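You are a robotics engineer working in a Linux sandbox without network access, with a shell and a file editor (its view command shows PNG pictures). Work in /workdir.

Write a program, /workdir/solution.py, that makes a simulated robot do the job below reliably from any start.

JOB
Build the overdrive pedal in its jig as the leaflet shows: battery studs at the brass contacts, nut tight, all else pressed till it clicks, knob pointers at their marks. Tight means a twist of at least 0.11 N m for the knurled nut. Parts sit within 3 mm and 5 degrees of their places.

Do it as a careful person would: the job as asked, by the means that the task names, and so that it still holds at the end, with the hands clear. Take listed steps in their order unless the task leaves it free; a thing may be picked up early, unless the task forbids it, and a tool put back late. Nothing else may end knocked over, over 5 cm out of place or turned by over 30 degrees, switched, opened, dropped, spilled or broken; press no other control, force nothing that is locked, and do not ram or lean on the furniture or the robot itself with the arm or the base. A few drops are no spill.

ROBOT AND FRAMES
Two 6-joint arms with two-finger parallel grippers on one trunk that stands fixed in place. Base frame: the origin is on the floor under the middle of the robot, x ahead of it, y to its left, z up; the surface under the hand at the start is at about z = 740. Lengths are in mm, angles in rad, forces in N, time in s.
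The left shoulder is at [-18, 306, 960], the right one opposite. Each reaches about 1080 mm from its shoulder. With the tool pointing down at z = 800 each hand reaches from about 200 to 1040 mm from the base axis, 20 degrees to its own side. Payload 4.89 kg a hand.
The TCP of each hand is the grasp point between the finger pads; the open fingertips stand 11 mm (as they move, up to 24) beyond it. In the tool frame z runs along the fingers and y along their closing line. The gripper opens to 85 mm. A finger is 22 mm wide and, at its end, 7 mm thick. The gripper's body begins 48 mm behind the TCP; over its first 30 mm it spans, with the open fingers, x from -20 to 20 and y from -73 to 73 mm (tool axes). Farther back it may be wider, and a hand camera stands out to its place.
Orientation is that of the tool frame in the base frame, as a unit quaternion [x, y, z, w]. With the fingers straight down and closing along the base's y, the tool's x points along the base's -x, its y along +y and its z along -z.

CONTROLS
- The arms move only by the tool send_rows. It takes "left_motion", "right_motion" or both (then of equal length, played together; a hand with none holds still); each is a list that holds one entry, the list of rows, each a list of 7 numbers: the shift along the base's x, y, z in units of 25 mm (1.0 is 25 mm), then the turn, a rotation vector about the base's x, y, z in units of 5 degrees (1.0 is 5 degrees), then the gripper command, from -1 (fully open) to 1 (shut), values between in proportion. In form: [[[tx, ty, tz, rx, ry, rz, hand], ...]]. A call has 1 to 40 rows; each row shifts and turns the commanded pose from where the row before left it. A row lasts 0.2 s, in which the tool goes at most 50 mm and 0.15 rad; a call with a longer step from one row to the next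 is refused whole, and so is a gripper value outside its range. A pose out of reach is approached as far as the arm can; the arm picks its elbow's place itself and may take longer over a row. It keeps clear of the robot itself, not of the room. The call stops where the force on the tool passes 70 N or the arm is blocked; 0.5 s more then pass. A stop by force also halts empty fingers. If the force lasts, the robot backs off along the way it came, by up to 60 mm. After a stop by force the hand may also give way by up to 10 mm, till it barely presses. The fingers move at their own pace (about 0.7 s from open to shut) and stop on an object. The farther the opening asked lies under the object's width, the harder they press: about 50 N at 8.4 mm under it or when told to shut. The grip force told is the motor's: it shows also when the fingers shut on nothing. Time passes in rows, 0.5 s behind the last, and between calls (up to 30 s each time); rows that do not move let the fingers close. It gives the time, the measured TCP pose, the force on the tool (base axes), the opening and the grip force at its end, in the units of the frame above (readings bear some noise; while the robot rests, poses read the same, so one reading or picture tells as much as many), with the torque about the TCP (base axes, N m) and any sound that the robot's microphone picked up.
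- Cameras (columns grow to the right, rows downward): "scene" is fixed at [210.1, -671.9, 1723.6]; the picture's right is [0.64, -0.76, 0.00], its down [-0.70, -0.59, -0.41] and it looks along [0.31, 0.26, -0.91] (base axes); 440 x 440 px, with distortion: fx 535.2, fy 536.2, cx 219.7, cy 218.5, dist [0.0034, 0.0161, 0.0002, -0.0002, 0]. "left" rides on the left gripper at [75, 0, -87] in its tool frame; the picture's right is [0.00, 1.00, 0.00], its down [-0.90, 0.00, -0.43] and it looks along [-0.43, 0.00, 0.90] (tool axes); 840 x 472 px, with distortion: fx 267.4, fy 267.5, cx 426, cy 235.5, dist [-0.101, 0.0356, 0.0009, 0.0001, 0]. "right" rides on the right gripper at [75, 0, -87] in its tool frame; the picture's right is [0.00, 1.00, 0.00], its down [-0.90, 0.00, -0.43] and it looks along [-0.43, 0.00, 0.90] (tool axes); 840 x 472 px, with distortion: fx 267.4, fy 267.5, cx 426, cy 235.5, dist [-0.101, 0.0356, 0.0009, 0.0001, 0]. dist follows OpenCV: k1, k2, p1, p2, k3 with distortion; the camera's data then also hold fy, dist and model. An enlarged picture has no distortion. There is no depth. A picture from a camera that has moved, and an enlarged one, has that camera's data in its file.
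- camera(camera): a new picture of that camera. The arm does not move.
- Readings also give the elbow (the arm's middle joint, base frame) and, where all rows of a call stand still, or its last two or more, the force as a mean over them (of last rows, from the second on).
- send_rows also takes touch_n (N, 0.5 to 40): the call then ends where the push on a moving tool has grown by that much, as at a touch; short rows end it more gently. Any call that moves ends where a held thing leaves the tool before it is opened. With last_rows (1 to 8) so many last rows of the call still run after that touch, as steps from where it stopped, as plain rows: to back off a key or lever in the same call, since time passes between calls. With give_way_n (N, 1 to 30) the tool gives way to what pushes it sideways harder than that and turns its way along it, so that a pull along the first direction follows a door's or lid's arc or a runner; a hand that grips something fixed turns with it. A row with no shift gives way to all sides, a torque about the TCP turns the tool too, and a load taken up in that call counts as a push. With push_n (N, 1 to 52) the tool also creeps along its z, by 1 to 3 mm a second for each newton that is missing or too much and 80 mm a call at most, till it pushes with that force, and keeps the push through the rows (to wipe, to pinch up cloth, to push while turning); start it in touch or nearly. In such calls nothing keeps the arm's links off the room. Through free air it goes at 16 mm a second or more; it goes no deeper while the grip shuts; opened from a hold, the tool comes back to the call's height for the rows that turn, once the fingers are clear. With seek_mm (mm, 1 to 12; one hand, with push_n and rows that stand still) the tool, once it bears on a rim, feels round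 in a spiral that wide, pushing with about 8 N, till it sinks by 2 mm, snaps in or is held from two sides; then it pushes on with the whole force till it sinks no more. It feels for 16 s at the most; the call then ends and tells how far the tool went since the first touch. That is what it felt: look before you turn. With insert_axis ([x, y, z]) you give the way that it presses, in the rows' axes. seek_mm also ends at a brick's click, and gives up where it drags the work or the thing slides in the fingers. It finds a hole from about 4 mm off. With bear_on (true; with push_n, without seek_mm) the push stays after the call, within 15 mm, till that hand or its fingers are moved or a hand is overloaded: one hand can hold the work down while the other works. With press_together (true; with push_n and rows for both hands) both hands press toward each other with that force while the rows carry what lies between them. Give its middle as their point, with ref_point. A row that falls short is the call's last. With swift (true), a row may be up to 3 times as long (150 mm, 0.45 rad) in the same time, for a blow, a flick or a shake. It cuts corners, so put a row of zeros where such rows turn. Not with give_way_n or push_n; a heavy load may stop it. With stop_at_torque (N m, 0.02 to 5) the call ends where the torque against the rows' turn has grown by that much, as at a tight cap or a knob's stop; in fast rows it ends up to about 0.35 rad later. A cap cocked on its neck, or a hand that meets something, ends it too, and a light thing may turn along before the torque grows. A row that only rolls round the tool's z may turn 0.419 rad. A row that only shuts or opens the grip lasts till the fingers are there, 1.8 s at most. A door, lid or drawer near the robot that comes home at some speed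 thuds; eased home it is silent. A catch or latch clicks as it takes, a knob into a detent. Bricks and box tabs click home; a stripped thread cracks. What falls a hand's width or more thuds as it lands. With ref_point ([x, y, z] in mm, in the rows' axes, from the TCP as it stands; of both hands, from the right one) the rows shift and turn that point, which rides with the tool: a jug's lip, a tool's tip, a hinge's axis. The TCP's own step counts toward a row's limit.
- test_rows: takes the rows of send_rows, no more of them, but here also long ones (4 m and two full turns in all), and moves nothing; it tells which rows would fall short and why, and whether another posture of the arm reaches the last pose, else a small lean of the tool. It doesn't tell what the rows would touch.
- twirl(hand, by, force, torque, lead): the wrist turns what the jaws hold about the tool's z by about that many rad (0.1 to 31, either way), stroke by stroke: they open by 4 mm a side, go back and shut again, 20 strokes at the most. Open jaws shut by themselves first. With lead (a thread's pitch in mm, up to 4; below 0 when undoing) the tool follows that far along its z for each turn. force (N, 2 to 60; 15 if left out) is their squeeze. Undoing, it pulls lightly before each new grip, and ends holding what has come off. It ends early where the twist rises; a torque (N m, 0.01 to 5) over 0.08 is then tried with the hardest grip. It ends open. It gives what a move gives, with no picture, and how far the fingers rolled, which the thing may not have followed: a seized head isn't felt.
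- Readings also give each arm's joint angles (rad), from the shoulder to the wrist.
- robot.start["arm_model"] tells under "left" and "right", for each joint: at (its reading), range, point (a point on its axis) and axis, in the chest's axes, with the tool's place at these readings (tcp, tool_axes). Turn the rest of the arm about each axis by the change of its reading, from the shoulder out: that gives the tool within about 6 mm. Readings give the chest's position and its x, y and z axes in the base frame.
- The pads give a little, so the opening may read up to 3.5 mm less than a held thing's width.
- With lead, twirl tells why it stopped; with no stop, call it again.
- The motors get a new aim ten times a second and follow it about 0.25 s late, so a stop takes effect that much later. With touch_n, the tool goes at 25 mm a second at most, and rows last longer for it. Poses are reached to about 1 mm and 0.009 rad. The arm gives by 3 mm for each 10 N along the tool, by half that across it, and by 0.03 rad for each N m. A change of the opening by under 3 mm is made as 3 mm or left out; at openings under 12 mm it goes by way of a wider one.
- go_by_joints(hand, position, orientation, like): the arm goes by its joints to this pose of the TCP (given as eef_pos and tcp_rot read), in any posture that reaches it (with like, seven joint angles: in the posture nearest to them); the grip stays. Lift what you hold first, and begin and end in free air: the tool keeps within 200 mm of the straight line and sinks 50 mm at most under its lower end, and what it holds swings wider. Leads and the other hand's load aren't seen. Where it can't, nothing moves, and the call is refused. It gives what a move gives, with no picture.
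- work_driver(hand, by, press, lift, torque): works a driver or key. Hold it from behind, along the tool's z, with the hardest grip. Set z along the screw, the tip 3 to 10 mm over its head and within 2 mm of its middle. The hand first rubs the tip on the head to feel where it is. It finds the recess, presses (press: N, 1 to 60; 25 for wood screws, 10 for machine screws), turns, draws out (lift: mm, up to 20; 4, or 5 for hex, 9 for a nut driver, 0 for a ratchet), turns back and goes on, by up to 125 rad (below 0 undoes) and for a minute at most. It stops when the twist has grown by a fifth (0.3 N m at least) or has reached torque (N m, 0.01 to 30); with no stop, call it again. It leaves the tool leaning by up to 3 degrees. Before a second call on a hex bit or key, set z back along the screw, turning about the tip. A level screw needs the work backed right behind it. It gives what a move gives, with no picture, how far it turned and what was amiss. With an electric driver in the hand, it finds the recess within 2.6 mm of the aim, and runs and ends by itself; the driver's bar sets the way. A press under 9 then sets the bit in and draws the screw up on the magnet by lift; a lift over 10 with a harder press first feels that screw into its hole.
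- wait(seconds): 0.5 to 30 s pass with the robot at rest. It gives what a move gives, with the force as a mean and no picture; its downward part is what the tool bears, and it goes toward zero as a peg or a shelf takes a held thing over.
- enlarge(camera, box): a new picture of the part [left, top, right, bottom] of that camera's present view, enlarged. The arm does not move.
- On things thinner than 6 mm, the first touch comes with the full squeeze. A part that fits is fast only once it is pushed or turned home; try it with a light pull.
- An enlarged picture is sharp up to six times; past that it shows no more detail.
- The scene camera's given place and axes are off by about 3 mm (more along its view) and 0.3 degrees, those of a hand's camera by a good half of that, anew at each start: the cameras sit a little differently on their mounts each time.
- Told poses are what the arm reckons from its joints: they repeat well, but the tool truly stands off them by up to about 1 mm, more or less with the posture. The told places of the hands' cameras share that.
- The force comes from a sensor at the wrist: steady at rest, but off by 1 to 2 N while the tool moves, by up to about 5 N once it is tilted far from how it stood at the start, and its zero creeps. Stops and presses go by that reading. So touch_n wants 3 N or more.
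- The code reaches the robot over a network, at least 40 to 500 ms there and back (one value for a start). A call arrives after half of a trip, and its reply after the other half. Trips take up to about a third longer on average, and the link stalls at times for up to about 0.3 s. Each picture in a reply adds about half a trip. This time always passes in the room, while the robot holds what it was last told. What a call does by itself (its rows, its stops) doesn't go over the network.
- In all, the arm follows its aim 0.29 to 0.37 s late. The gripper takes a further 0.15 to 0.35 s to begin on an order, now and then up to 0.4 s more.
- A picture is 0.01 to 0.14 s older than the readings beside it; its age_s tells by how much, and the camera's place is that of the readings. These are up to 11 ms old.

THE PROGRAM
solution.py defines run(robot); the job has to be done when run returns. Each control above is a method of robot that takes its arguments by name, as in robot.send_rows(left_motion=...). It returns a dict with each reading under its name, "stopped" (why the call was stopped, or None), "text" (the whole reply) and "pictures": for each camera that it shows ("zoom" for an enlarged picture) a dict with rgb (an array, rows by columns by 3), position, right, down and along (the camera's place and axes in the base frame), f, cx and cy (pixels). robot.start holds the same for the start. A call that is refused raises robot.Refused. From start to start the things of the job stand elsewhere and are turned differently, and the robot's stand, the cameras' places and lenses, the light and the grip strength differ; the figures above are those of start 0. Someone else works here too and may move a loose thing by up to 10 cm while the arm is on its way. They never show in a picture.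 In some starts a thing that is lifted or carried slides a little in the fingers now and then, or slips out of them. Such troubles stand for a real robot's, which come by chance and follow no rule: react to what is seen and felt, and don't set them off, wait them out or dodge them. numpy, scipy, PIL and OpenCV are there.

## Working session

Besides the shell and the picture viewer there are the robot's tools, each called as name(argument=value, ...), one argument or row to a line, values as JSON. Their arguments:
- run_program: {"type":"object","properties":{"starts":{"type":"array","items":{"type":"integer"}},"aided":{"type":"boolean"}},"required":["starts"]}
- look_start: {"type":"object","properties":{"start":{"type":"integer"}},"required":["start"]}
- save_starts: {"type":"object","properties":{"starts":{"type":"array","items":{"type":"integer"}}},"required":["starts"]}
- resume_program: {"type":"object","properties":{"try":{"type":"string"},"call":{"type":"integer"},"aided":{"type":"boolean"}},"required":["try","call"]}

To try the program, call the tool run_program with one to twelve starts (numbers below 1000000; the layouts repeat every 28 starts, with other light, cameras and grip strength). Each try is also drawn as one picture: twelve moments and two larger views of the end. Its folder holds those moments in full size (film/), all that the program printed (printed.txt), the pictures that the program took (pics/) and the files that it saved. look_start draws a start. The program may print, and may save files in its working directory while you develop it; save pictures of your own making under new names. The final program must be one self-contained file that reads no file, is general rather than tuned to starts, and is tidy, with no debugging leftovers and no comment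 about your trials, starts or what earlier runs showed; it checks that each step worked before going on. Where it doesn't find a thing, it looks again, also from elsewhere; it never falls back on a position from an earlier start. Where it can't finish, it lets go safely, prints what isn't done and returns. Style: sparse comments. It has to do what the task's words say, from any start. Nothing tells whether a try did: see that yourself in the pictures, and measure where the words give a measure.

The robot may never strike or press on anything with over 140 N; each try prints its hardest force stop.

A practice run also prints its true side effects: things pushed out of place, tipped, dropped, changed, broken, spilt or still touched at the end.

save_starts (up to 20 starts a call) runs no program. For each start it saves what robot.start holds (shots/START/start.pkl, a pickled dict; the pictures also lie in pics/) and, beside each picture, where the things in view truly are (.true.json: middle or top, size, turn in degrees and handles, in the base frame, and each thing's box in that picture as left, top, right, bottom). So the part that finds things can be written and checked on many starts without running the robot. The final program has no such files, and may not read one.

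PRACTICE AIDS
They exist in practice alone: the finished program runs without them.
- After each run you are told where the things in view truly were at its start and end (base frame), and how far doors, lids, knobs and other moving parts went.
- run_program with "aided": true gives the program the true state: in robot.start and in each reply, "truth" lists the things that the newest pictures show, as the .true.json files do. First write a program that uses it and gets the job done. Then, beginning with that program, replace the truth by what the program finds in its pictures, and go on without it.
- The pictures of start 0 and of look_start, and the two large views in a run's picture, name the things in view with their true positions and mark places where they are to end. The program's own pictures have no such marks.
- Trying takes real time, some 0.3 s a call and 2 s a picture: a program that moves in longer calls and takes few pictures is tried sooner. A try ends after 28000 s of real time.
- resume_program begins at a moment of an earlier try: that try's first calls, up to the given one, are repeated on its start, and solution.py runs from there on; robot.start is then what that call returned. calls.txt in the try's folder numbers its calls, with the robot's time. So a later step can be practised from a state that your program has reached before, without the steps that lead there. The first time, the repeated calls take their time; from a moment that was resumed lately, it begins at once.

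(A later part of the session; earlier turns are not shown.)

```bash
cd /workdir && cat src/c_match.py src/c_plan.py src/d_arm.py
```

```text
# ---------------------------------------------------------------- searching for a shape's pose

CLUTTER = 0.22


def edge_maps(view, centre, cell, half):
    """Edge strengths above clutter for eight directions, on a grid of cells about the image of a point."""
    middle, depth = view.project(centre)
    pitch = cell * view.f / depth
    steps = np.arange(-half, half + 1) * pitch
    uv = middle + np.stack(np.meshgrid(steps, steps), -1)
    level = int(np.clip(np.log2(pitch), 0, 3))
    seen = view.shows((view.eye + view.rays(uv) * depth).reshape(-1, 3)).reshape(uv.shape[:2])
    maps = []
    for a in np.arange(8) * np.pi / 8:
        strength = view.edge_strength(uv, np.array([[np.cos(a), np.sin(a)]]), level).astype(np.float32)
        spread = (strength + cv2.dilate(strength, np.ones((3, 3)))) / 2
        maps.append((spread - 0.5 * cv2.blur(spread, (9, 9)) - 0.7 * CLUTTER) * seen)
    return np.array(maps, np.float32), middle, pitch


def scan(shape, rotations, views, spot, reach, cell):
    """For each rotation the best score and pose of a shape that rests on the bench near a spot."""
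    body = shape.points - shape.centre
    depths = np.array([-(body @ R[2]).min() for R in rotations])
    centre = np.array([*spot[:2], TABLE + MAT_THICK / 2 + depths.mean()])
    across = np.arange(-reach, reach + 0.01, cell)
    heights = np.arange(TABLE + depths.min() - cell, TABLE + MAT_THICK + depths.max() + 2 * cell, cell) - centre[2]
    shifts = np.stack(np.meshgrid(across, across, heights), -1).reshape(-1, 3)
    margin = int(np.linalg.norm(shifts, axis=1).max() / cell * 1.3) + 1
    half = margin + int(np.linalg.norm(body, axis=1).max() / cell * 1.5) + 2
    thin = max(1, int(1.5 * cell / shape.step))
    scores = np.zeros((len(rotations), len(shifts)), np.float32)
    for view in views:
        maps, middle, pitch = edge_maps(view, centre, cell, half)
        du, dv = np.round((view.project(centre + shifts)[0] - middle) / pitch).astype(int).clip(-margin, margin).T
        windows = np.lib.stride_tricks.sliding_window_view(maps, (np.ptp(dv) + 1, np.ptp(du) + 1), (1, 2))
        for score, R in zip(scores, rotations):
            eye = shape.centre + (view.eye - centre) @ R
            points, tangents = (a[::thin] for a in shape.edges(eye))
            seen = ~shape.hides(points, eye)
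            world = centre + (points[seen] - shape.centre) @ R.T
            uv = view.project(world)[0]
            along = view.project(world + tangents[seen] @ R.T * 0.1)[0] - uv
            bins = np.round(np.arctan2(along[:, 0], -along[:, 1]) * 8 / np.pi).astype(int) % 8
            u, v = np.round((uv - middle) / pitch).astype(int).clip(margin - half, half - margin).T + half
            lengths = np.minimum(np.linalg.norm(along, axis=1) / (0.1 * pitch / cell), 1).astype(np.float32)
            score += np.tensordot(lengths, windows[bins, v + dv.min(), u + du.min()], 1)[dv - dv.min(), du - du.min()]
    lowest = centre[2] + shifts[:, 2] - depths[:, None]
    scores[(lowest < TABLE - cell) | (lowest > TABLE + MAT_THICK + 2 * cell)] = -np.inf
    return [(float(score.max()), pose(centre + shifts[score.argmax()] - R @ shape.centre, R))
            for score, R in zip(scores, rotations)]


def evidence(shape, T, views, within, others=()):
    """The length of the edges that are where the shape has them, less a charge for each that is not."""
    mean, count = support(shape, T, views, others, within)
    return (mean - CLUTTER) * count * shape.step


def attitudes(ups, step):
    """Rotations that put one of the given directions of a shape upward, at all headings."""
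    return [rot(Z * yaw) @ swing(up, Z) for up in ups for yaw in np.arange(0, 2 * np.pi - 1e-3, step)]


def around(up, *tilts):
    """A direction and rings of directions tilted from it."""
    R = swing(Z, up)
    return [up] + [R @ rot(level(a) * tilt * DEG) @ Z for tilt in tilts for a in np.arange(8) * np.pi / 4]


# ---------------------------------------------------------------- pictures laid flat on the bench

class Sheet:
    """A level grid of points, on which pictures are laid flat."""

    def __init__(self, frame, xs, ys, cell):
        self.frame, self.corner, self.cell = frame, np.array([xs[0], ys[0]]), cell
        x, y = np.meshgrid(np.arange(*xs, cell), np.arange(*ys, cell))
        self.points = apply(frame, np.stack([x, y, 0 * x], -1))

    def blur(self, image, mm):
        return cv2.GaussianBlur(np.asarray(image, np.float32), (0, 0), mm / self.cell)

    def lay(self, view, image):
        """An image that goes with a view, laid on the grid."""
        pitch = self.cell * view.f / np.linalg.norm(self.frame[:3, 3] - view.eye)
        return sample(cv2.GaussianBlur(np.float32(image), (0, 0), max(0.4 * pitch, 0.5)), view.project(self.points)[0])

    def seen(self, view):
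        uv, _ = view.project(self.points)
        seen = np.all((uv > 8) & (uv < np.array(view.rgb.shape[1::-1]) - 9), axis=-1)
        seen[seen] = view.shows(self.points[seen])
        return seen

    def covered(self, points, eye):
        """The cells that a convex thing hides from an eye."""
        points, eye = apply(inv(self.frame), points), apply(inv(self.frame), eye)
        ground = eye + (points - eye) * eye[2] / np.maximum(eye[2] - points[:, 2:], 0.2 * eye[2])
        hull = cv2.convexHull(np.round((ground[:, :2] - self.corner) / self.cell).astype(np.int32))
        return cv2.fillConvexPoly(np.zeros(self.points.shape[:2], np.uint8), hull, 1) > 0

    def find(self, views, weights, template, radius, yaws):
        """The pose at which a template of signs best fits the contrast in a mix of the colours."""
        contrast = np.zeros(self.points.shape[:2], np.float32)
        for view in views:
            mix, seen = self.lay(view, np.log(view.rgb + 12.0) @ weights), self.seen(view)
            contrast += np.tanh(4 * (mix - self.blur(mix * seen, 40) / (self.blur(seen, 40) + 1e-3))) * seen
        steps = np.arange(-(radius // self.cell), radius // self.cell + 1) * self.cell
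        found = []
        for yaw in yaws:
            kernel = template(*np.moveaxis(np.stack(np.meshgrid(steps, steps), -1) @ rot(Z * yaw)[:2, :2], -1, 0))
            score = cv2.filter2D(contrast, -1, np.float32(kernel / np.abs(kernel).sum()), borderType=cv2.BORDER_CONSTANT)
            best = np.unravel_index(score.argmax(), score.shape)
            found.append((score[best], pose(self.points[best], self.frame[:3, :3] @ rot(Z * yaw))))
        return max(found, key=lambda f: f[0])[1]


def mat_template(x, y):
    mat = np.maximum(np.abs(x) - MAT_X[1], np.abs(y - np.mean(MAT_Y)) - np.ptp(MAT_Y) / 2)
    plate = np.maximum(np.abs(x) - 30, np.abs(y) - 65)
    return np.sign(mat) * (np.abs(mat) < 25) - 2 * np.sign(plate) * (np.abs(plate) < 15)


def leaflet_template(x, y):
    return np.sign(np.maximum(np.abs(x) - LEAFLET[0], -y)) * (np.abs(y) < 16) * (np.abs(x) < LEAFLET[0] + 25)


def find_mat(views):
    """The jig's rough pose, its far end away from the robot."""
    sheet = Sheet(pose(Z * (TABLE + MAT_THICK)), (50, 1400), (-1100, 1100), 5.0)
    T = sheet.find(views, (2, 0, -1), mat_template, 390, np.arange(0, 360, 3) * DEG)
    if T[:2, 1] @ T[:2, 3] < 0:
        T = T @ turn(Z * np.pi, Y * np.mean(MAT_Y))
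    return T


def find_leaflet(views, jig):
    sheet = Sheet(shifted(jig, -Z * MAT_THICK), (-480, 480), (MAT_Y[1] + 4, 330), 3.0)
    T = sheet.find(views, (1, 0, -1), leaflet_template, 240, np.arange(-36, 37, 1.5) * DEG) @ pose(Y * LEAFLET[1])
    shape = leaflet_shape()
    T = max((T @ pose(X * x) for x in range(-150, 151, 5)), key=lambda U: support(shape, U, views, within=3.5)[0])
    return fit(shape, T, views, (12, 8, 5, 3), prior=(T, (15, 15, 0.5, 0.002, 0.002, 0.05), np.eye(3)))


def best_views(views, point):
    """Of the views from each viewpoint, the one that has a point nearest to its middle."""
    chosen = {}
    for view in views:
        uv = view.project(point)[0]
        margin, key = np.minimum(uv, np.array(view.rgb.shape[1::-1]) - uv).min(), tuple(np.round(view.eye))
        if margin > chosen.get(key, (5,))[0]:
            chosen[key] = margin, view
    return [view for _, view in chosen.values()]


def sharp_edges(view, jig):
    """Structure tensor of a picture's sharp edges, with the mat's outline and lettering played down."""
    scale = view.f / np.linalg.norm(view.eye - jig[:3, 3])
    image = cv2.GaussianBlur(np.log(view.rgb + np.float32(20)), (0, 0), 0.9)
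    gx, gy = (cv2.Sobel(image, -1, *d) * scale / 8 for d in ((1, 0), (0, 1)))
    tensor = cv2.merge([g.sum(-1) for g in (gx * gx, gx * gy, gy * gy)])
    energy = tensor[..., :1] + tensor[..., 2:]
    outline, lettering = ([np.int32(view.project(apply(jig, s.points))[0])] for s in (mat_outline(), LETTERING))
    share = cv2.fillPoly(np.ones(energy.shape[:2], np.float32), lettering, 0.08)
    share = cv2.polylines(share, outline, True, 0.08, int(6 * scale))
    return tensor * share[..., None] * energy / (energy ** 2 + 0.12 ** 4)


class Overview:
    """Where on the bench sharp-cornered things of a part's colour lie, with what is known already blanked out."""

    def __init__(self, views, jig):
        self.sheet = sheet = Sheet(shifted(jig, Z * 4), (-480, 480), (-260, 260), 2.5)
        x, y, _ = np.moveaxis(apply(inv(jig), sheet.points), -1, 0)
        off_mat = np.hypot(x - x.clip(*MAT_X), y - y.clip(*MAT_Y))
        self.layers, self.chance = [], 0.4 + 0.6 * np.exp(-(off_mat / 60) ** 2)
        for view in views:
            colours, free = sheet.lay(view, np.log(view.rgb + 12.0)), sheet.seen(view)
            if (free & (off_mat == 0)).sum() < 300:
                continue
            colours -= np.median(colours[free & (off_mat == 0)], axis=0)
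            wooden = ((colours[..., 0] - colours[..., 2] > 0.2) & free).sum(1) >= 0.4 * free.sum(1)
            free &= (ndimage.binary_erosion(wooden, iterations=3) & (y[:, 0] > -240))[:, None] | (y > MAT_Y[0] - 20)
            ray = view.eye - sheet.points
            weight = free * (ray[..., 2] / np.linalg.norm(ray, axis=-1)) ** 4
            self.layers.append((view.eye, colours, sheet.lay(view, sharp_edges(view, jig)), weight, free))

    def blank(self, points):
        for eye, *_, free in self.layers:
            free &= ~ndimage.binary_dilation(self.sheet.covered(points, eye))

    def spots(self, part, count):
        sheet, size = self.sheet, 0.4 * part.radius
        total, weights = 0.0, 1e-3
        for _, colours, tensor, weight, free in self.layers:
            xx, xy, yy = np.moveaxis(sheet.blur(tensor * free[..., None], 1.5 * size), -1, 0)
            corners = np.sqrt(np.maximum((xx + yy) / 2 - np.hypot((xx - yy) / 2, xy), 0))
            like = part.likeness(colours) * free
            about = sheet.blur(like, 4 * size) / (sheet.blur(free, 4 * size) + 1e-3)
            total = total + weight * free * corners * np.maximum(sheet.blur(like, size) - 0.5 * about, 0)
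            weights = weights + weight * (0.2 + 0.8 * free)
        score = self.chance * total / weights
        for _ in range(count):
            best = np.unravel_index(score.argmax(), score.shape)
            yield score[best], sheet.points[best]
            score[np.linalg.norm(sheet.points - sheet.points[best], axis=-1) < 1.5 * part.radius] = -1


# ---------------------------------------------------------------- arms

class Kinematics:
    """Forward and inverse kinematics of one arm, in the posture family that it starts in."""

    def __init__(self, model, chest):
        real = [i for i, a in enumerate(model['axis']) if np.linalg.norm(a) > 0.5]
        self.points = apply(chest, np.array(model['point'])[real])
        self.axes = np.array([unit(chest[:3, :3] @ model['axis'][i]) for i in real])
        self.zero = np.array(model['at'])[real]
        self.limits = np.array(model['range'])[real]
        self.tool = chest @ pose(model['tcp'], Rotation.from_matrix(np.transpose(model['tool_axes'])).as_matrix())
        p, a = self.points, self.axes
        self.base, self.handed = p[0], np.sign(a[5] @ self.tool[:3, 2])
        self.wrist = p[5] + a[5] * ((p[4] - p[5]) @ a[5])
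        self.offset = (self.wrist - p[0]) @ a[1]
        self.ahead = np.cross(a[1], Z) * np.sign(np.cross(a[1], Z) @ (self.wrist - p[0]))

    def balls(self, T):
        """Balls (x, y, z, radius) along the forearm and wrist."""
        p, n = self.points, self.axes[1]
        line = [p[2] + n * ((p[3] - p[2]) @ n), p[3], p[4], self.wrist, p[5]]
        moved = np.eye(4)
        for i, q in enumerate(self.inverse(T)[:5] - self.zero[:5]):
            moved = moved @ turn(self.axes[i] * q, p[i])
            for k in {2: (0, 1), 3: (2, 3), 4: (4,)}.get(i, ()):
                line[k] = apply(moved, line[k])
        along = [(a + (b - a) * s, 60) for a, b in zip(line[:3], line[1:4]) for s in (0.4, 0.7, 1)]
        return np.array([(*point, radius) for point, radius in along + [((line[3] + line[4]) / 2, 45)]])

    def inverse(self, T):
        p, a, n = self.points, self.axes, self.axes[1]
        G = T @ inv(self.tool)
        to_wrist = (apply(G, self.wrist) - p[0]) * (1, 1, 0)
        radial = to_wrist @ to_wrist - self.offset ** 2
        if radial < 100 ** 2:
            return None
        q = np.zeros(6)
        q[0] = angle_about(a[0], self.ahead * np.sqrt(radial) + n * self.offset, to_wrist)
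        G = turn(-a[0] * q[0], p[0]) @ G
        roll_axis = G[:3, :3] @ a[5]
        if abs(roll_axis @ n) > 0.95:
            return None
        pitch = angle_about(n, np.cross(n, a[5]), np.cross(n, roll_axis))
        rest = rot(-n * pitch) @ G[:3, :3]
        q[4] = angle_about(a[4], a[5], rest @ a[5])
        q[5] = angle_about(a[5], n, rot(-a[4] * q[4]) @ rest @ n)
        goal = apply(G, self.wrist) + rot(n * pitch) @ (p[3] - self.wrist) - p[1]
        upper, fore, goal = (v - n * (v @ n) for v in (p[2] - p[1], p[3] - p[2], goal))
        bend = (goal @ goal - upper @ upper - fore @ fore) / (2 * np.linalg.norm(upper) * np.linalg.norm(fore))
        if abs(bend) > 1:
            return None
        bent = angle_about(n, upper, fore)
        elbow = np.sign(bent) * np.arccos(bend) - bent
        shoulder = angle_about(n, upper + rot(n * elbow) @ fore, goal)
        q[1:4] = np.array([shoulder, elbow, pitch - shoulder - elbow]) * np.sign(a[1:4] @ n)
        middle = self.limits.mean(axis=1)
        return wrap(q + self.zero - middle) + middle

    def reaches(self, T, slack=1.0):
        q = self.inverse(T)
        margin = np.array([0.1, 0.1, 0.06, 0.1, 0.1, 0.06]) * slack
        return (q is not None and q[2] > 0.2 * slack + 0.1
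                and bool(np.all((q > self.limits[:, 0] + margin) & (q < self.limits[:, 1] - margin))))

    def path(self, start, goal, step):
        """Poses along a straight line; the roll goes the way round that the wrist allows."""
        q0, q1 = self.inverse(start), self.inverse(goal)
        lean = rotvec(swing(start[:3, 2], goal[:3, 2]))
        roll = angle_about(goal[:3, 2], rot(lean) @ start[:3, 0], goal[:3, 0])
        if q0 is not None and q1 is not None:
            wanted = (q1[5] - q0[5]) * self.handed
            roll = wanted + wrap(roll - wanted)
        shift = goal[:3, 3] - start[:3, 3]
        count = int(np.ceil(max(np.linalg.norm(shift) / step, np.hypot(np.linalg.norm(lean), roll) / 0.13, 1)))
        return [pose(start[:3, 3] + shift * s, rot(lean * s) @ start[:3, :3] @ rot(Z * roll * s))
                for s in np.arange(1, count + 1) / count]


class Arm:
    """One arm with its gripper and camera. aim is the commanded pose, tool the measured one."""

    def __init__(self, robot, side, readings):
        self.robot, self.side, self.readings = robot, side, readings
        start = robot.start
        chest = pose(start['chest position'], np.transpose(start['chest axes']))
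        self.kin = Kinematics(start['arm_model'][side], chest)
        self.aim = self.tool
        self.grip = -1.0
        self.lens = start['pictures'][side]
        self.told_mount = inv(self.kin.tool) @ camera_pose(self.lens)
        self.mount = self.told_mount
        self.calibrated = False
        self.snaps = self.pops = 0

    @property
    def tool(self):
        R = Rotation.from_quat(self.readings[self.side + '_tcp_rot']).as_matrix()
        return pose(self.readings[self.side + '_eef_pos'], R)

    @property
    def width(self):
        return self.readings[self.side + '_grip_width']

    @property
    def force(self):
        return np.array(self.readings[self.side + '_wrist_force'])

    @property
    def twist(self):
        """The torque against a clockwise roll."""
        return -float(self.tool[:3, 2] @ self.readings[self.side + '_moment'])

    @property
    def wrist(self):
        """The last joint's angle, growing with a clockwise roll."""
        return self.readings[self.side + '_joint angles'][-1] * self.kin.handed

    def call(self, control, **arguments):
        try:
            reply = getattr(self.robot, control)(**arguments)
        except self.robot.Refused as refusal:
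            raise Trouble(f'{control} was refused: {refusal}')
        self.readings.update(reply)
        sounds = ' '.join(line for line in reply['text'].splitlines() if line.startswith('heard'))
        self.snaps += sounds.count('snap') + sounds.count('click')
        self.pops += sounds.count('pop')
        return reply

    def send(self, poses, **options):
        """Plays a list of poses, each a row; gives the reply of the last call."""
        for first in range(0, len(poses), 40):
            rows = []
            for T in poses[first:first + 40]:
                spin = rotvec(T[:3, :3] @ self.aim[:3, :3].T)
                rows.append([*map(float, (T - self.aim)[:3, 3] / 25), *map(float, spin / (5 * DEG)), self.grip])
                self.aim = T
            reply = self.call('send_rows', **{self.side + '_motion': [rows]}, **options)
            if not self.settle(reply['stopped'] or 'push_n' in options):
                break
        return reply

    def settle(self, afresh):
        """Draws the reckoned aim to what is measured, less the arm's give; tells whether the two agreed."""
        tool, force = self.tool, self.force
        if np.linalg.norm(force) > 3 and (afresh or np.linalg.norm(force) > 8):
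            tool = shifted(tool, -0.15 * (force + tool[:3, 2] * (force @ tool[:3, 2])))
        shift, spin = (tool - self.aim)[:3, 3], rotvec(tool @ inv(self.aim))
        agreed = not afresh and np.linalg.norm(shift) < 4 and np.linalg.norm(spin) < 0.05
        share = 0.6 if agreed else 1.0
        self.aim = pose(self.aim[:3, 3] + share * shift, rot(share * spin) @ self.aim[:3, :3])
        return agreed

    def route(self, goals, step):
        poses = []
        for goal in goals:
            poses += self.kin.path(poses[-1] if poses else self.aim, goal, step)
        return poses

    def move(self, *goals, step=40.0, **options):
        return self.send(self.route(goals, step), **options)

    def trim(self, goal, within=0.45):
        """Repeats a short move till the hand stands where it should."""
        for _ in range(3):
            if np.linalg.norm((self.tool - goal)[:3, 3]) > within:
                self.move(goal)

    def push(self, force, rows=4):
        return self.send([self.aim] * rows, push_n=force)

    def roll(self, by, step=0.4, **options):
        count = int(np.ceil(abs(by) / step - 1e-6)) or 1
        return self.send([self.aim @ turn(Z * by * (i + 1) / count) for i in range(count)], **options)

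    def set_width(self, width):
        self.grip = float(np.clip(1 - width / 42.5, -1, 1))
        return self.send([self.aim])

    def view(self, point, radius):
        """An enlarged picture of what lies within radius of a point."""
        x, y, depth = apply(inv(self.tool @ self.mount), point)
        lens = self.lens
        r2 = (x * x + y * y) / depth ** 2
        scale = lens['f'] * (1 + lens['dist'][0] * r2 + lens['dist'][1] * r2 * r2) / depth
        half = np.clip(radius * scale * np.sqrt(1 + r2), 36, 230)
        rows, columns = lens['rgb'].shape[:2]
        u = np.clip(lens['cx'] + x * scale, half, columns - half)
        v = np.clip(lens['cy'] + y * scale, half, rows - half)
        box = [int(u - half), int(v - half), int(u + half), int(v + half)]
        picture = self.call('enlarge', camera=self.side, box=box)['pictures']['zoom']
        tool = camera_pose(picture) @ inv(self.told_mount)
        return View(picture, tool @ self.mount, tool, self.width)

    def whole_view(self):
        picture = self.call('camera', camera=self.side)['pictures'][self.side]
        return whole_view(picture, camera_pose(picture) @ inv(self.told_mount), self.width)

    def eye_at(self, eye, yaw, lean):
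        """The tool pose that puts the camera at a point."""
        R = hand_axes(yaw, lean)
        return pose(eye - R @ self.mount[:3, 3], R)
```

```bash
cd /workdir && cat src/e_bench.py src/f_find.py src/g_grasp.py
```

```text
# ---------------------------------------------------------------- the bench and moving over it

class Bench:
    """What is known of the table and the things on it, and safe moves among them."""

    def __init__(self, robot):
        readings = dict(robot.start)
        self.arms = [Arm(robot, side, readings) for side in ('right', 'left')]
        self.arm = None
        self.jig = self.plate = self.leaflet = None
        self.mat, self.built = mat_shape(), plate_shape()
        self.parts = kit()
        self.load = None

    def loose(self, without=None):
        return [part for part in self.parts if part is not without and part.pose is not None and not part.fitted]

    def gaps(self, points, without=None):
        """How far each point is from everything on the table, one part left out."""
        if self.jig is None:
            return points[:, 2] - TABLE - LEAFLET[2]
        local = apply(inv(self.jig), points)
        gaps = [local[:, 2] + MAT_THICK, self.mat.distance(local), self.built.distance(apply(inv(self.plate), points))]
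        if self.leaflet is None:
            beside, before, up = -1e3, MAT_Y[1] - local[:, 1], local[:, 2] + MAT_THICK
        else:
            x, y, up = apply(inv(self.leaflet), points).T
            beside, before = np.abs(x) - LEAFLET[0], np.abs(y) - LEAFLET[1]
        slope = unit((LEAFLET[2], LEAFLET[1]))
        gaps.append(np.maximum(np.maximum(beside, up - LEAFLET[2]), before * slope[0] + up * slope[1]) - 4)
        gaps += [part.shape.distance(apply(inv(part.pose), points)) - part.doubt for part in self.loose(without)]
        return np.min(gaps, axis=0)

    def clearance(self, arm, T, width):
        """The least gap around the arm, its hand and what it carries."""
        if not arm.kin.reaches(T, 0.5):
            return -np.inf
        hand, links = hand_balls(width), arm.kin.balls(T)
        points = np.vstack([hand[:, :3], finger_points(width)[::3]] + ([] if self.load is None else [self.load]))
        gaps = self.gaps(np.vstack([links[:, :3], apply(T, points)]))
        gaps[:len(links) + len(hand)] -= np.r_[links[:, 3], hand[:, 3]]
        return gaps.min()

    def lowest(self, T, width):
        return apply(T, finger_points(width) if self.load is None else self.load)[:, 2].min()

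    def travel(self, goal, width=None):
        """Goes to a pose by the first clear way: rising, crossing and sinking, perhaps by way of the mat's front."""
        arm = self.arm
        start, span = arm.aim, max(arm.width, width or 0)
        needed = min(12, self.clearance(arm, start, arm.width) - 1, self.clearance(arm, goal, span) - 1)
        floor = TABLE + MAT_THICK + 52
        near = np.linalg.norm((goal - start)[:2, 3]) < 15
        for more, detour in itertools.product((0, 40, 100, 200, 300), (None, start, goal)):
            ends = [shifted(T, Z * (more + (0 if near else max(floor - self.lowest(T, span), 0)))) for T in (start, goal)]
            if detour is not None:
                if self.jig is None:
                    continue
                front = (*apply(self.jig, (0, MAT_Y[0], 0))[:2], max(T[2, 3] for T in ends))
                ends[1:1] = [pose(front, T[:3, :3]) for T in (start, goal)] if detour is start else [pose(front, goal[:3, :3])]
            ways = [T for T, before in zip(ends + [goal], [start] + ends) if np.abs(T - before).max() > 1e-3]
            poses = arm.route(ways or [goal], 45.0)
            if all(self.clearance(arm, T, span) >= needed for T in poses):
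                break
        else:
            raise Trouble('no clear way was found')
        if width is not None:
            arm.grip = float(np.clip(1 - width / 42.5, -1, 1))
        reply = arm.send(poses)
        if reply['stopped'] or np.linalg.norm((arm.tool - goal)[:3, 3]) > 6:
            raise Trouble(f'a move ended early: {reply["stopped"]}')

    def use(self, arm):
        """Makes one arm the working one, with the other folded out of its way."""
        if arm is self.arm:
            return
        self.arm = next(a for a in self.arms if a is not arm)
        outward = np.sign(self.arm.kin.base[1]) * 50 * DEG
        self.travel(pose(self.arm.kin.base + 420 * level(outward) + Z * 190, hand_axes(outward / 2)))
        self.arm = arm

    def stand(self, arm, eyes, yaws, leans):
        """The first pose that is within reach and clear, with the camera at one of the given points."""
        for lean, eye, yaw in itertools.product(leans, eyes, yaws):
            T = arm.eye_at(eye, yaw, lean * DEG)
            if arm.kin.reaches(T) and self.clearance(arm, T, 85) > 15:
                return T
        return None


# ---------------------------------------------------------------- finding things

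class Scout(Bench):
    """Finds the jig, the leaflet and the loose parts."""

    def sweep(self, x, y=-180):
        """Pictures of the whole mat from high above a point of it."""
        arm, far = self.arm, heading(self.jig[:3, 1])
        eyes = [apply(self.jig, (x * share, y - back, 400)) for share in (1, 0.6, 0.2) for back in (0, 50, 100)]
        T = self.stand(arm, eyes, [far], (10, 20, 30))
        if T is None:
            raise Trouble('the mat is out of reach')
        self.travel(T, 85)
        return [arm.view(apply(self.jig, (*p, 0)), 135) for p in itertools.product((-300, 0, 300), (-105, 115))]

    def find_jig(self, start):
        """Finds the mat in the first pictures, or in new ones, and fits the jig on it; gives the pictures used."""
        wide = [whole_view(start['pictures'][arm.side], arm.tool, arm.width) for arm in self.arms]
        wide.append(whole_view(start['pictures']['scene'], pose(Z * 9000), 0))
        shape = mat_shape().include(self.built, (0, 0, 0))
        for bearing in (0, -35, 35, -70, None):
            self.jig = self.plate = T = find_mat(wide)
            try:
                self.use(min(self.arms, key=lambda arm: np.linalg.norm(arm.kin.base - T[:3, 3])))
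                views = self.sweep(-160)
                wide.append(self.arm.whole_view())
                for seen, reaches in ((wide[-1:], (30, 20, 12, 8)), (views, (6, 4, 2.5, 1.5))):
                    T = fit(shape, T, seen, reaches, prior=(T, (30, 30, 1, 0.002, 0.002, 0.2), np.eye(3)))
                if support(self.built, T, views, within=1.0)[0] > 0.25:
                    self.jig = self.plate = T
                    return views, wide[-1]
            except Trouble as trouble:
                print(f'looking for the jig: {trouble}')
            if bearing is not None:
                self.jig = None
                self.use(self.arms[bearing > 0])
                self.travel(pose(450 * level(bearing * DEG) + Z * 1120, hand_axes(bearing * DEG, 10 * DEG)))
                wide.append(self.arm.whole_view())
        raise Trouble('the jig was not found')

    def calibrate(self):
        """Finds how the working arm's camera really sits, from three sides of the jig."""
        arm, far, views = self.arm, heading(self.jig[:3, 1]), []
        for yaw, eye in ((60, (110, -65, 180)), (0, (0, -30, 220)), (-60, (-110, -65, 180))):
            eyes = [apply(self.jig, eye) - back * level(far) for back in (0, 40, 80, 120)]
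            T = self.stand(arm, eyes, [far + yaw * DEG, far + yaw * DEG / 2], (0, 10, 20, 30))
            if T is not None:
                self.travel(T, 85)
                views.append(arm.view(self.plate[:3, 3] + Z * self.built.centre[2], 90))
        if len(views) > 1:
            self.plate, arm.mount = adjust_mount(self.built, self.plate, views, arm.told_mount)
        arm.calibrated = True
        return views

    def take_up(self, arm):
        self.use(arm)
        if not arm.calibrated:
            self.calibrate()

    def look_round(self, start):
        views, first = self.find_jig(start)
        views += self.sweep(160)
        wide = [first, self.arm.whole_view()]
        self.leaflet = find_leaflet(wide, self.jig)
        close = self.calibrate()
        for view in views + wide:
            view.camera = view.tool @ self.arm.mount
        prior = self.plate, (1, 1, 0.1, 0.001, 0.001, 0.02), np.eye(3)
        self.jig = fit(self.mat, self.plate, views + close, (4, 2.5, 1.5), prior=prior)
        self.leaflet = find_leaflet(wide, self.jig)
        self.locate(views)

    def survey(self, again=0):
        """Looks for all the loose parts anew, each time from other places."""
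        places = [(-160, -180), (160, -180), (-230, -40), (230, -40), (-60, -60), (60, -260)]
        self.locate([view for k in (0, 1) for view in self.sweep(*places[(2 * again + k) % len(places)])])

    def locate(self, views):
        """Gives each loose part its likeliest pose in a set of pictures, the plainest parts first."""
        overview = Overview(views, self.jig)
        overview.blank(apply(self.jig, np.vstack([jig_shape().points, self.built.points])))
        overview.blank(apply(self.leaflet, leaflet_shape().points))
        for bar in BARS:
            overview.blank(apply(self.jig, list(itertools.product(*bar))))
        wanted = [part for part in self.parts if not part.fitted]
        for part in wanted:
            part.pose = None
        for part in sorted(wanted, key=lambda p: (-(p.radius // 20), -p.colour.std(), -p.colour.mean())):
            best = 0.0
            for score, spot in overview.spots(part, 4):
                if part.pose is not None and best > 60 * score ** 2 * part.radius:
                    break
                seen = best_views(views, spot)
                if seen and all(np.linalg.norm((spot - miss)[:2]) > 12 for miss in part.misses):
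                    weight, T = self.match(part, seen, spot, 6 + 0.35 * part.radius)
                    if score ** 2 * max(weight + 15, 1) > best and score > 0.015:
                        best, part.pose, part.doubt = score ** 2 * max(weight + 15, 1), T, 2.0
            if part.pose is not None:
                overview.blank(apply(part.pose, part.shape.points))

    def lookouts(self, arm, part):
        """Two poses that show a part from close by on either side."""
        centre, R, far = part.centre, part.pose[:3, :3], heading(self.jig[:3, 1])
        telling = R[:, 2] if abs(R[2, 2]) < 0.5 else R[:, 1] * (part.name == 'chip')
        yaws = far + np.array([0, 30, -30, 60, -60, 90, -90]) * DEG
        yaws = sorted(yaws, key=lambda yaw: abs(level(yaw) @ telling) > 0.55)
        height = 160 + part.radius
        for lean, yaw in itertools.product((0, 12, 24, 36), yaws):
            eyes = [centre + rot(Z * yaw) @ (-50 - 2.5 * lean, side * 100, height) for side in (1, -1)]
            poses = [self.stand(arm, [eye], [yaw], [lean]) for eye in eyes]
            if all(T is not None for T in poses):
                return sorted(poses, key=lambda T: np.linalg.norm((T - arm.aim)[:3, 3]))
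        return None

    def close_look(self, part):
        """Takes a part's pose from close by; tells whether it was there."""
        for arm in sorted(self.arms, key=lambda arm: arm is not self.arm):
            if self.lookouts(arm, part):
                self.take_up(arm)
                break
        else:
            return False
        views = []
        for T in self.lookouts(arm, part) or ():
            self.travel(T, 85)
            views.append(arm.view(part.centre, part.radius + part.doubt + 8))
        _, T = self.match(part, views, part.centre, 5 + part.doubt + part.cell)
        if support(part.shape, T, views, self.surroundings(part), 0.4)[0] < 0.38:
            return False
        part.pose, part.doubt, part.misses = T, 0.0, []
        return True

    def inspect(self, part):
        """Makes sure of a part's pose, searching for it if it is not where it was."""
        for again in range(5):
            if part.pose is not None:
                if self.close_look(part):
                    return
                if again:
                    part.misses.append(part.centre)
            self.survey(again)
        raise Trouble('it was not found')

    def surroundings(self, without=None):
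        return [(self.mat, self.jig), (self.built, self.plate)] + [(p.shape, p.pose) for p in self.loose(without)]

    def alight(self, part, T, views, others, reaches):
        """Fits a part, which lies flat unless there is something for it to lean on."""
        T = fit(part.shape, T, views, reaches, others)
        tilt = rotvec(swing(T[:3, :3] @ part.rest(T), Z))
        lying = turn(tilt, apply(T, part.shape.centre)) @ T
        points = apply(lying, part.shape.points)
        x, y, _ = apply(inv(self.jig), points).T
        outside = np.maximum(np.abs(x) - MAT_X[1], np.abs(y - np.mean(MAT_Y)) - np.ptp(MAT_Y) / 2)
        floor = self.jig[2, 3] - MAT_THICK * (outside.mean() > 0)
        landed = shifted(lying, Z * (floor - points[:, 2].min()))
        raised = apply(landed, part.shape.points) * (1, 1, 0) + Z * (floor + 4)
        if outside.min() > 2 or outside.max() < -2:
            if all(shape.distance(apply(inv(U), raised)).min() > 2.5 for shape, U in others):
                return fit(part.shape, landed, views, reaches, others, (landed, (9, 9, 0.3, 0.002, 0.002, 0.4), np.eye(3)))
        if np.linalg.norm(tilt) * part.radius < 2.2:
            return fit(part.shape, lying, views, reaches, others, (lying, (9, 9, 2, 0.002, 0.002, 0.4), np.eye(3)))
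        return T

    def match(self, part, views, spot, reach):
        """The best pose of a part near a spot, with the evidence for it."""
        others = [(shape, T) for shape, T in self.surroundings(part)
                  if shape.distance(apply(inv(T), [spot]))[0] < part.radius + reach + 50]
        found = sorted(scan(part.body, part.attitudes, views, spot, reach, part.cell), key=lambda f: -f[0])
        columns, poses = slice(2, 3) if part.round else slice(0, 3), []
        for _, T in found:
            if len(poses) < 4 and all(np.abs(T - U)[:3, columns].max() > 0.35 for U in poses):
                poses.append(T)
        poses = [fit(part.body, T, views, (2 * part.cell, 1.4 * part.cell, 1.2), others) for T in poses]
        poses.sort(key=lambda T: -evidence(part.body, T, views, 0.5, others))
        poses = [T @ twin for T in poses[:3] for twin in part.twins]
        poses.sort(key=lambda T: -evidence(part.shape, T, views, 0.7, others))
        poses = [self.alight(part, T, views, others, (2.2, 1.4, 0.9)) for T in poses[:6]]
        scores = [evidence(part.shape, T, views, 0.35, others) for T in poses]
        scores = [s * (1 if abs(self.gaps(apply(T, part.shape.points), part).min()) < 5 else 0.3) for s, T in zip(scores, poses)]
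        return max(scores), poses[np.argmax(scores)]


# ---------------------------------------------------------------- choosing grasps

class Grasp:
    """A way to hold a part: the arm, the tool's pose in the part's frame, and the openings before and in the grip."""

    def __init__(self, arm, closing, width, tip, approach):
        self.arm, self.width, self.opening = arm, width, width + 5
        axes = np.column_stack([np.cross(closing, approach), closing, approach])
        self.tool = pose(tip - approach * fingertip(width), axes)


def closings(part):
    """Each closing line of a part, both ways round, with the width, middle, half length and heights of its faces."""
    for degrees, width, middle, half, heights in part.pinches:
        if part.round:
            headings = heading(part.pose[2]) + np.arange(90, 450, 15) * DEG
        else:
            headings = np.array([degrees, degrees + 180]) * DEG
        for a in headings:
            yield level(a), width, np.array([*middle, 0.0]), half, heights


def upward(T):
    """The steepest way up that slides between the pads."""
    return unit(Z - T[:3, 1] * T[2, 1])


def lying_low(points, up):
    return (points @ up).min()


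class Planner(Scout):
    """Chooses how to take a part: straight to its seat, or first to a better place and attitude."""

    def __init__(self, robot):
        super().__init__(robot)
        self.random, self.setbacks = np.random.default_rng(0), 0

    def whim(self):
        """Noise for the scores, so that a plan that failed is not bound to be chosen again."""
        return self.random.normal() * min(self.setbacks, 3) * 0.5

    def room(self, arm, T, width, lift, margins=(3, 2, 1, 0)):
        """The widest margin that the fingers have around them at a pose, or None if the hand cannot be there."""
        if not (arm.kin.reaches(T) and arm.kin.reaches(shifted(T, upward(T) * lift))):
            return None
        balls = np.vstack([np.column_stack([apply(T, hand_balls(width)[:, :3]), hand_balls(width)[:, 3]]), arm.kin.balls(T)])
        if (self.gaps(balls[:, :3]) - balls[:, 3]).min() < 4:
            return None
        for margin in margins:
            opening = width + 4.5 + 2 * margin
            points = finger_points(opening) * (1 + 0.06 * margin, 1, 1) + Z * (fingertip(width) - fingertip(opening))
            if self.gaps(apply(T, points)).min() > 0.5:
                return margin
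        return None

    def to_seat(self, part, arm):
        """The best grasp from above that also has room at the seat, with the part's pose on the plate."""
        best = -np.inf, None
        for closing, width, middle, half, _ in closings(part):
            offsets = np.linspace(-1, 1, 7) * (0.6 * half if half > 10 else 4) if half else [0]
            for along, higher in itertools.product(offsets, (0, 1.5)):
                grasp = Grasp(arm, closing, width, middle + np.cross(Z, closing) * along + Z * (part.tip + higher), -Z)
                T = part.pose @ grasp.tool
                picking = self.room(arm, T, width, 50) if T[2, 2] < -0.5 else None
                if picking is None:
                    continue
                grasp.opening = width + 4.5 + 2 * picking
                for seat in part.seats(grasp):
                    U = self.plate @ seat @ grasp.tool
                    placing = self.room(arm, U, width, part.lead_in + 30)
                    if placing is not None:
                        rolls = [abs(arm.kin.inverse(V)[5] - arm.kin.inverse(W)[5]) for V, W in ((arm.aim, T), (T, U))]
                        score = picking + 0.7 * placing - 0.08 * abs(along) - 0.4 * higher - 0.15 * sum(rolls) + self.whim()
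                        best = max(best, (score, (grasp, seat)), key=lambda b: b[0])
        return best[1]

    def turnings(self, part, arm):
        """Grasps from any side, each with its worth and the direction of the part that is up when it is let go."""
        points, up = part.shape.points, part.pose[2, :3]
        across, deep = (g.ravel() for g in np.meshgrid(np.arange(-20, 20.1, 1), np.arange(-4, 20.1, 0.75)))
        found = []
        for closing, width, middle, half, heights in closings(part):
            side = np.cross(Z, closing)
            if abs(closing @ up) > 0.5:
                continue
            centre = middle + Z * np.mean(heights)
            face = np.array([side * s + Z * z for s in np.unique(np.linspace(-half, half, 7))
                             for z in np.linspace(-0.5, 0.5, 7 if half else 16) * np.ptp(heights)])
            goals = [(0, Z)] + ([(1, side), (1, -side)] if part.radius < 20 and up[2] < 0.5 else [])
            for a in np.arange(0, 360, 6) * DEG:
                approach = rot(closing * a) @ -Z
                if approach @ up > -0.3 or (part.radius > 20 and approach[2] > -0.75):
                    continue
                wide = np.cross(closing, approach)
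                tips = centre + across[:, None] * wide + deep[:, None] * approach
                held = (np.abs(face @ wide - across[:, None]) < 10.2) & (face @ approach < deep[:, None] - 0.7)
                count = held.sum(1, keepdims=True) + 1e-9
                hold = np.sqrt(12 * np.maximum(held @ face ** 2 / count - (held @ face / count) ** 2, 0).sum(1))
                for steps, goal in goals:
                    other = np.cross(closing, goal)
                    steady = np.arctan2(np.ptp(points @ other), np.ptp(points @ goal)) * 0.55 * (part.radius < 20)
                    for share in np.unique(np.linspace(-1, 1, 7) * (steady > 0)):
                        then = rot(closing * share * steady) @ goal
                        above = np.min([tips @ v - 11 * abs(wide @ v) - lying_low(points, v) for v in (up, then)], axis=0)
                        worth = np.where((above > 0.9) & (hold > 3.5), np.minimum(hold, 9) + 0.6 * np.minimum(above, 4), -99)
                        worth -= 0.03 * np.abs(across)
                        grasp = Grasp(arm, closing, width, tips[worth.argmax()], approach)
                        balls = hand_balls(width)
                        low = (apply(grasp.tool, balls[:, :3]) @ then - balls[:, 3]).min() - lying_low(points, then)
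                        if worth.max() > 0 and low > 4:
                            leans = angle(approach, -up) ** 2 + angle(approach, -then) ** 2
                            found.append((worth.max() - 20 * steps - 2.5 * share ** 2 - leans + self.whim(), grasp, then))
        return sorted(found, key=lambda f: -f[0])

    def free_spots(self, part):
        """Points of the mat with room around them for a part, those near the jig first."""
        spots = np.array(list(itertools.product(range(-270, 271, 30), range(-110, 71, 30), [0.0])))
        ring = np.array([level(a) * r + Z * z for a in np.arange(12) * np.pi / 6 for r in (0.3, 0.65, 1) for z in (0,)])
        ring = ring * (part.radius + 18) + Z * 6
        free = [self.gaps(apply(self.jig, spot + ring), part).min() > 5 for spot in spots]
        inside = (np.abs(spots[:, 0]) < MAT_X[1] - part.radius) & (np.abs(spots[:, 1] + 20) < 130 - part.radius)
        spots = spots[free & inside]
        order = np.linalg.norm(spots - (0, -80, 0), axis=1) + [30 * self.whim() for _ in spots]
        return apply(self.jig, spots[np.argsort(order)])

    def landing(self, part, grasp, then, spots):
        """A pose on the mat, with the given direction up, in which the hand has room to leave the part."""
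        R = swing(then, Z)
        first = heading((part.pose @ grasp.tool)[:3, 1]) - heading(R @ grasp.tool[:3, 1])
        for spot, step in itertools.product(spots, sorted(range(-5, 7), key=abs)):
            P = pose(spot, rot(Z * (first + step * 30 * DEG)) @ R)
            P = shifted(P, -(P[:3, :3] @ part.shape.centre) * (1, 1, 0) - Z * lying_low(part.shape.points, then))
            if self.room(grasp.arm, P @ grasp.tool, grasp.width, 60, (2,)) is not None:
                return P
        return None

    def to_mat(self, part, arm):
        """The best way to set a part down in the open and nearer to upright: its worth, the grasp and the new pose."""
        spots = [s for s in self.free_spots(part) if np.linalg.norm((s - arm.kin.base)[:2]) < 880][:8]
        hopeless = set()
        for worth, grasp, then in self.turnings(part, arm):
            lean = round(angle(grasp.tool[:3, 2], -then) * np.sign(grasp.tool[:3, 0] @ then) / (3 * DEG))
            picking = None if lean in hopeless else self.room(arm, part.pose @ grasp.tool, grasp.width, 50)
            if picking is not None:
                grasp.opening = grasp.width + 4.5 + 2 * picking
                P = self.landing(part, grasp, then, spots)
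                if P is not None:
                    return worth, grasp, P
                hopeless.add(lean)
        return None
```

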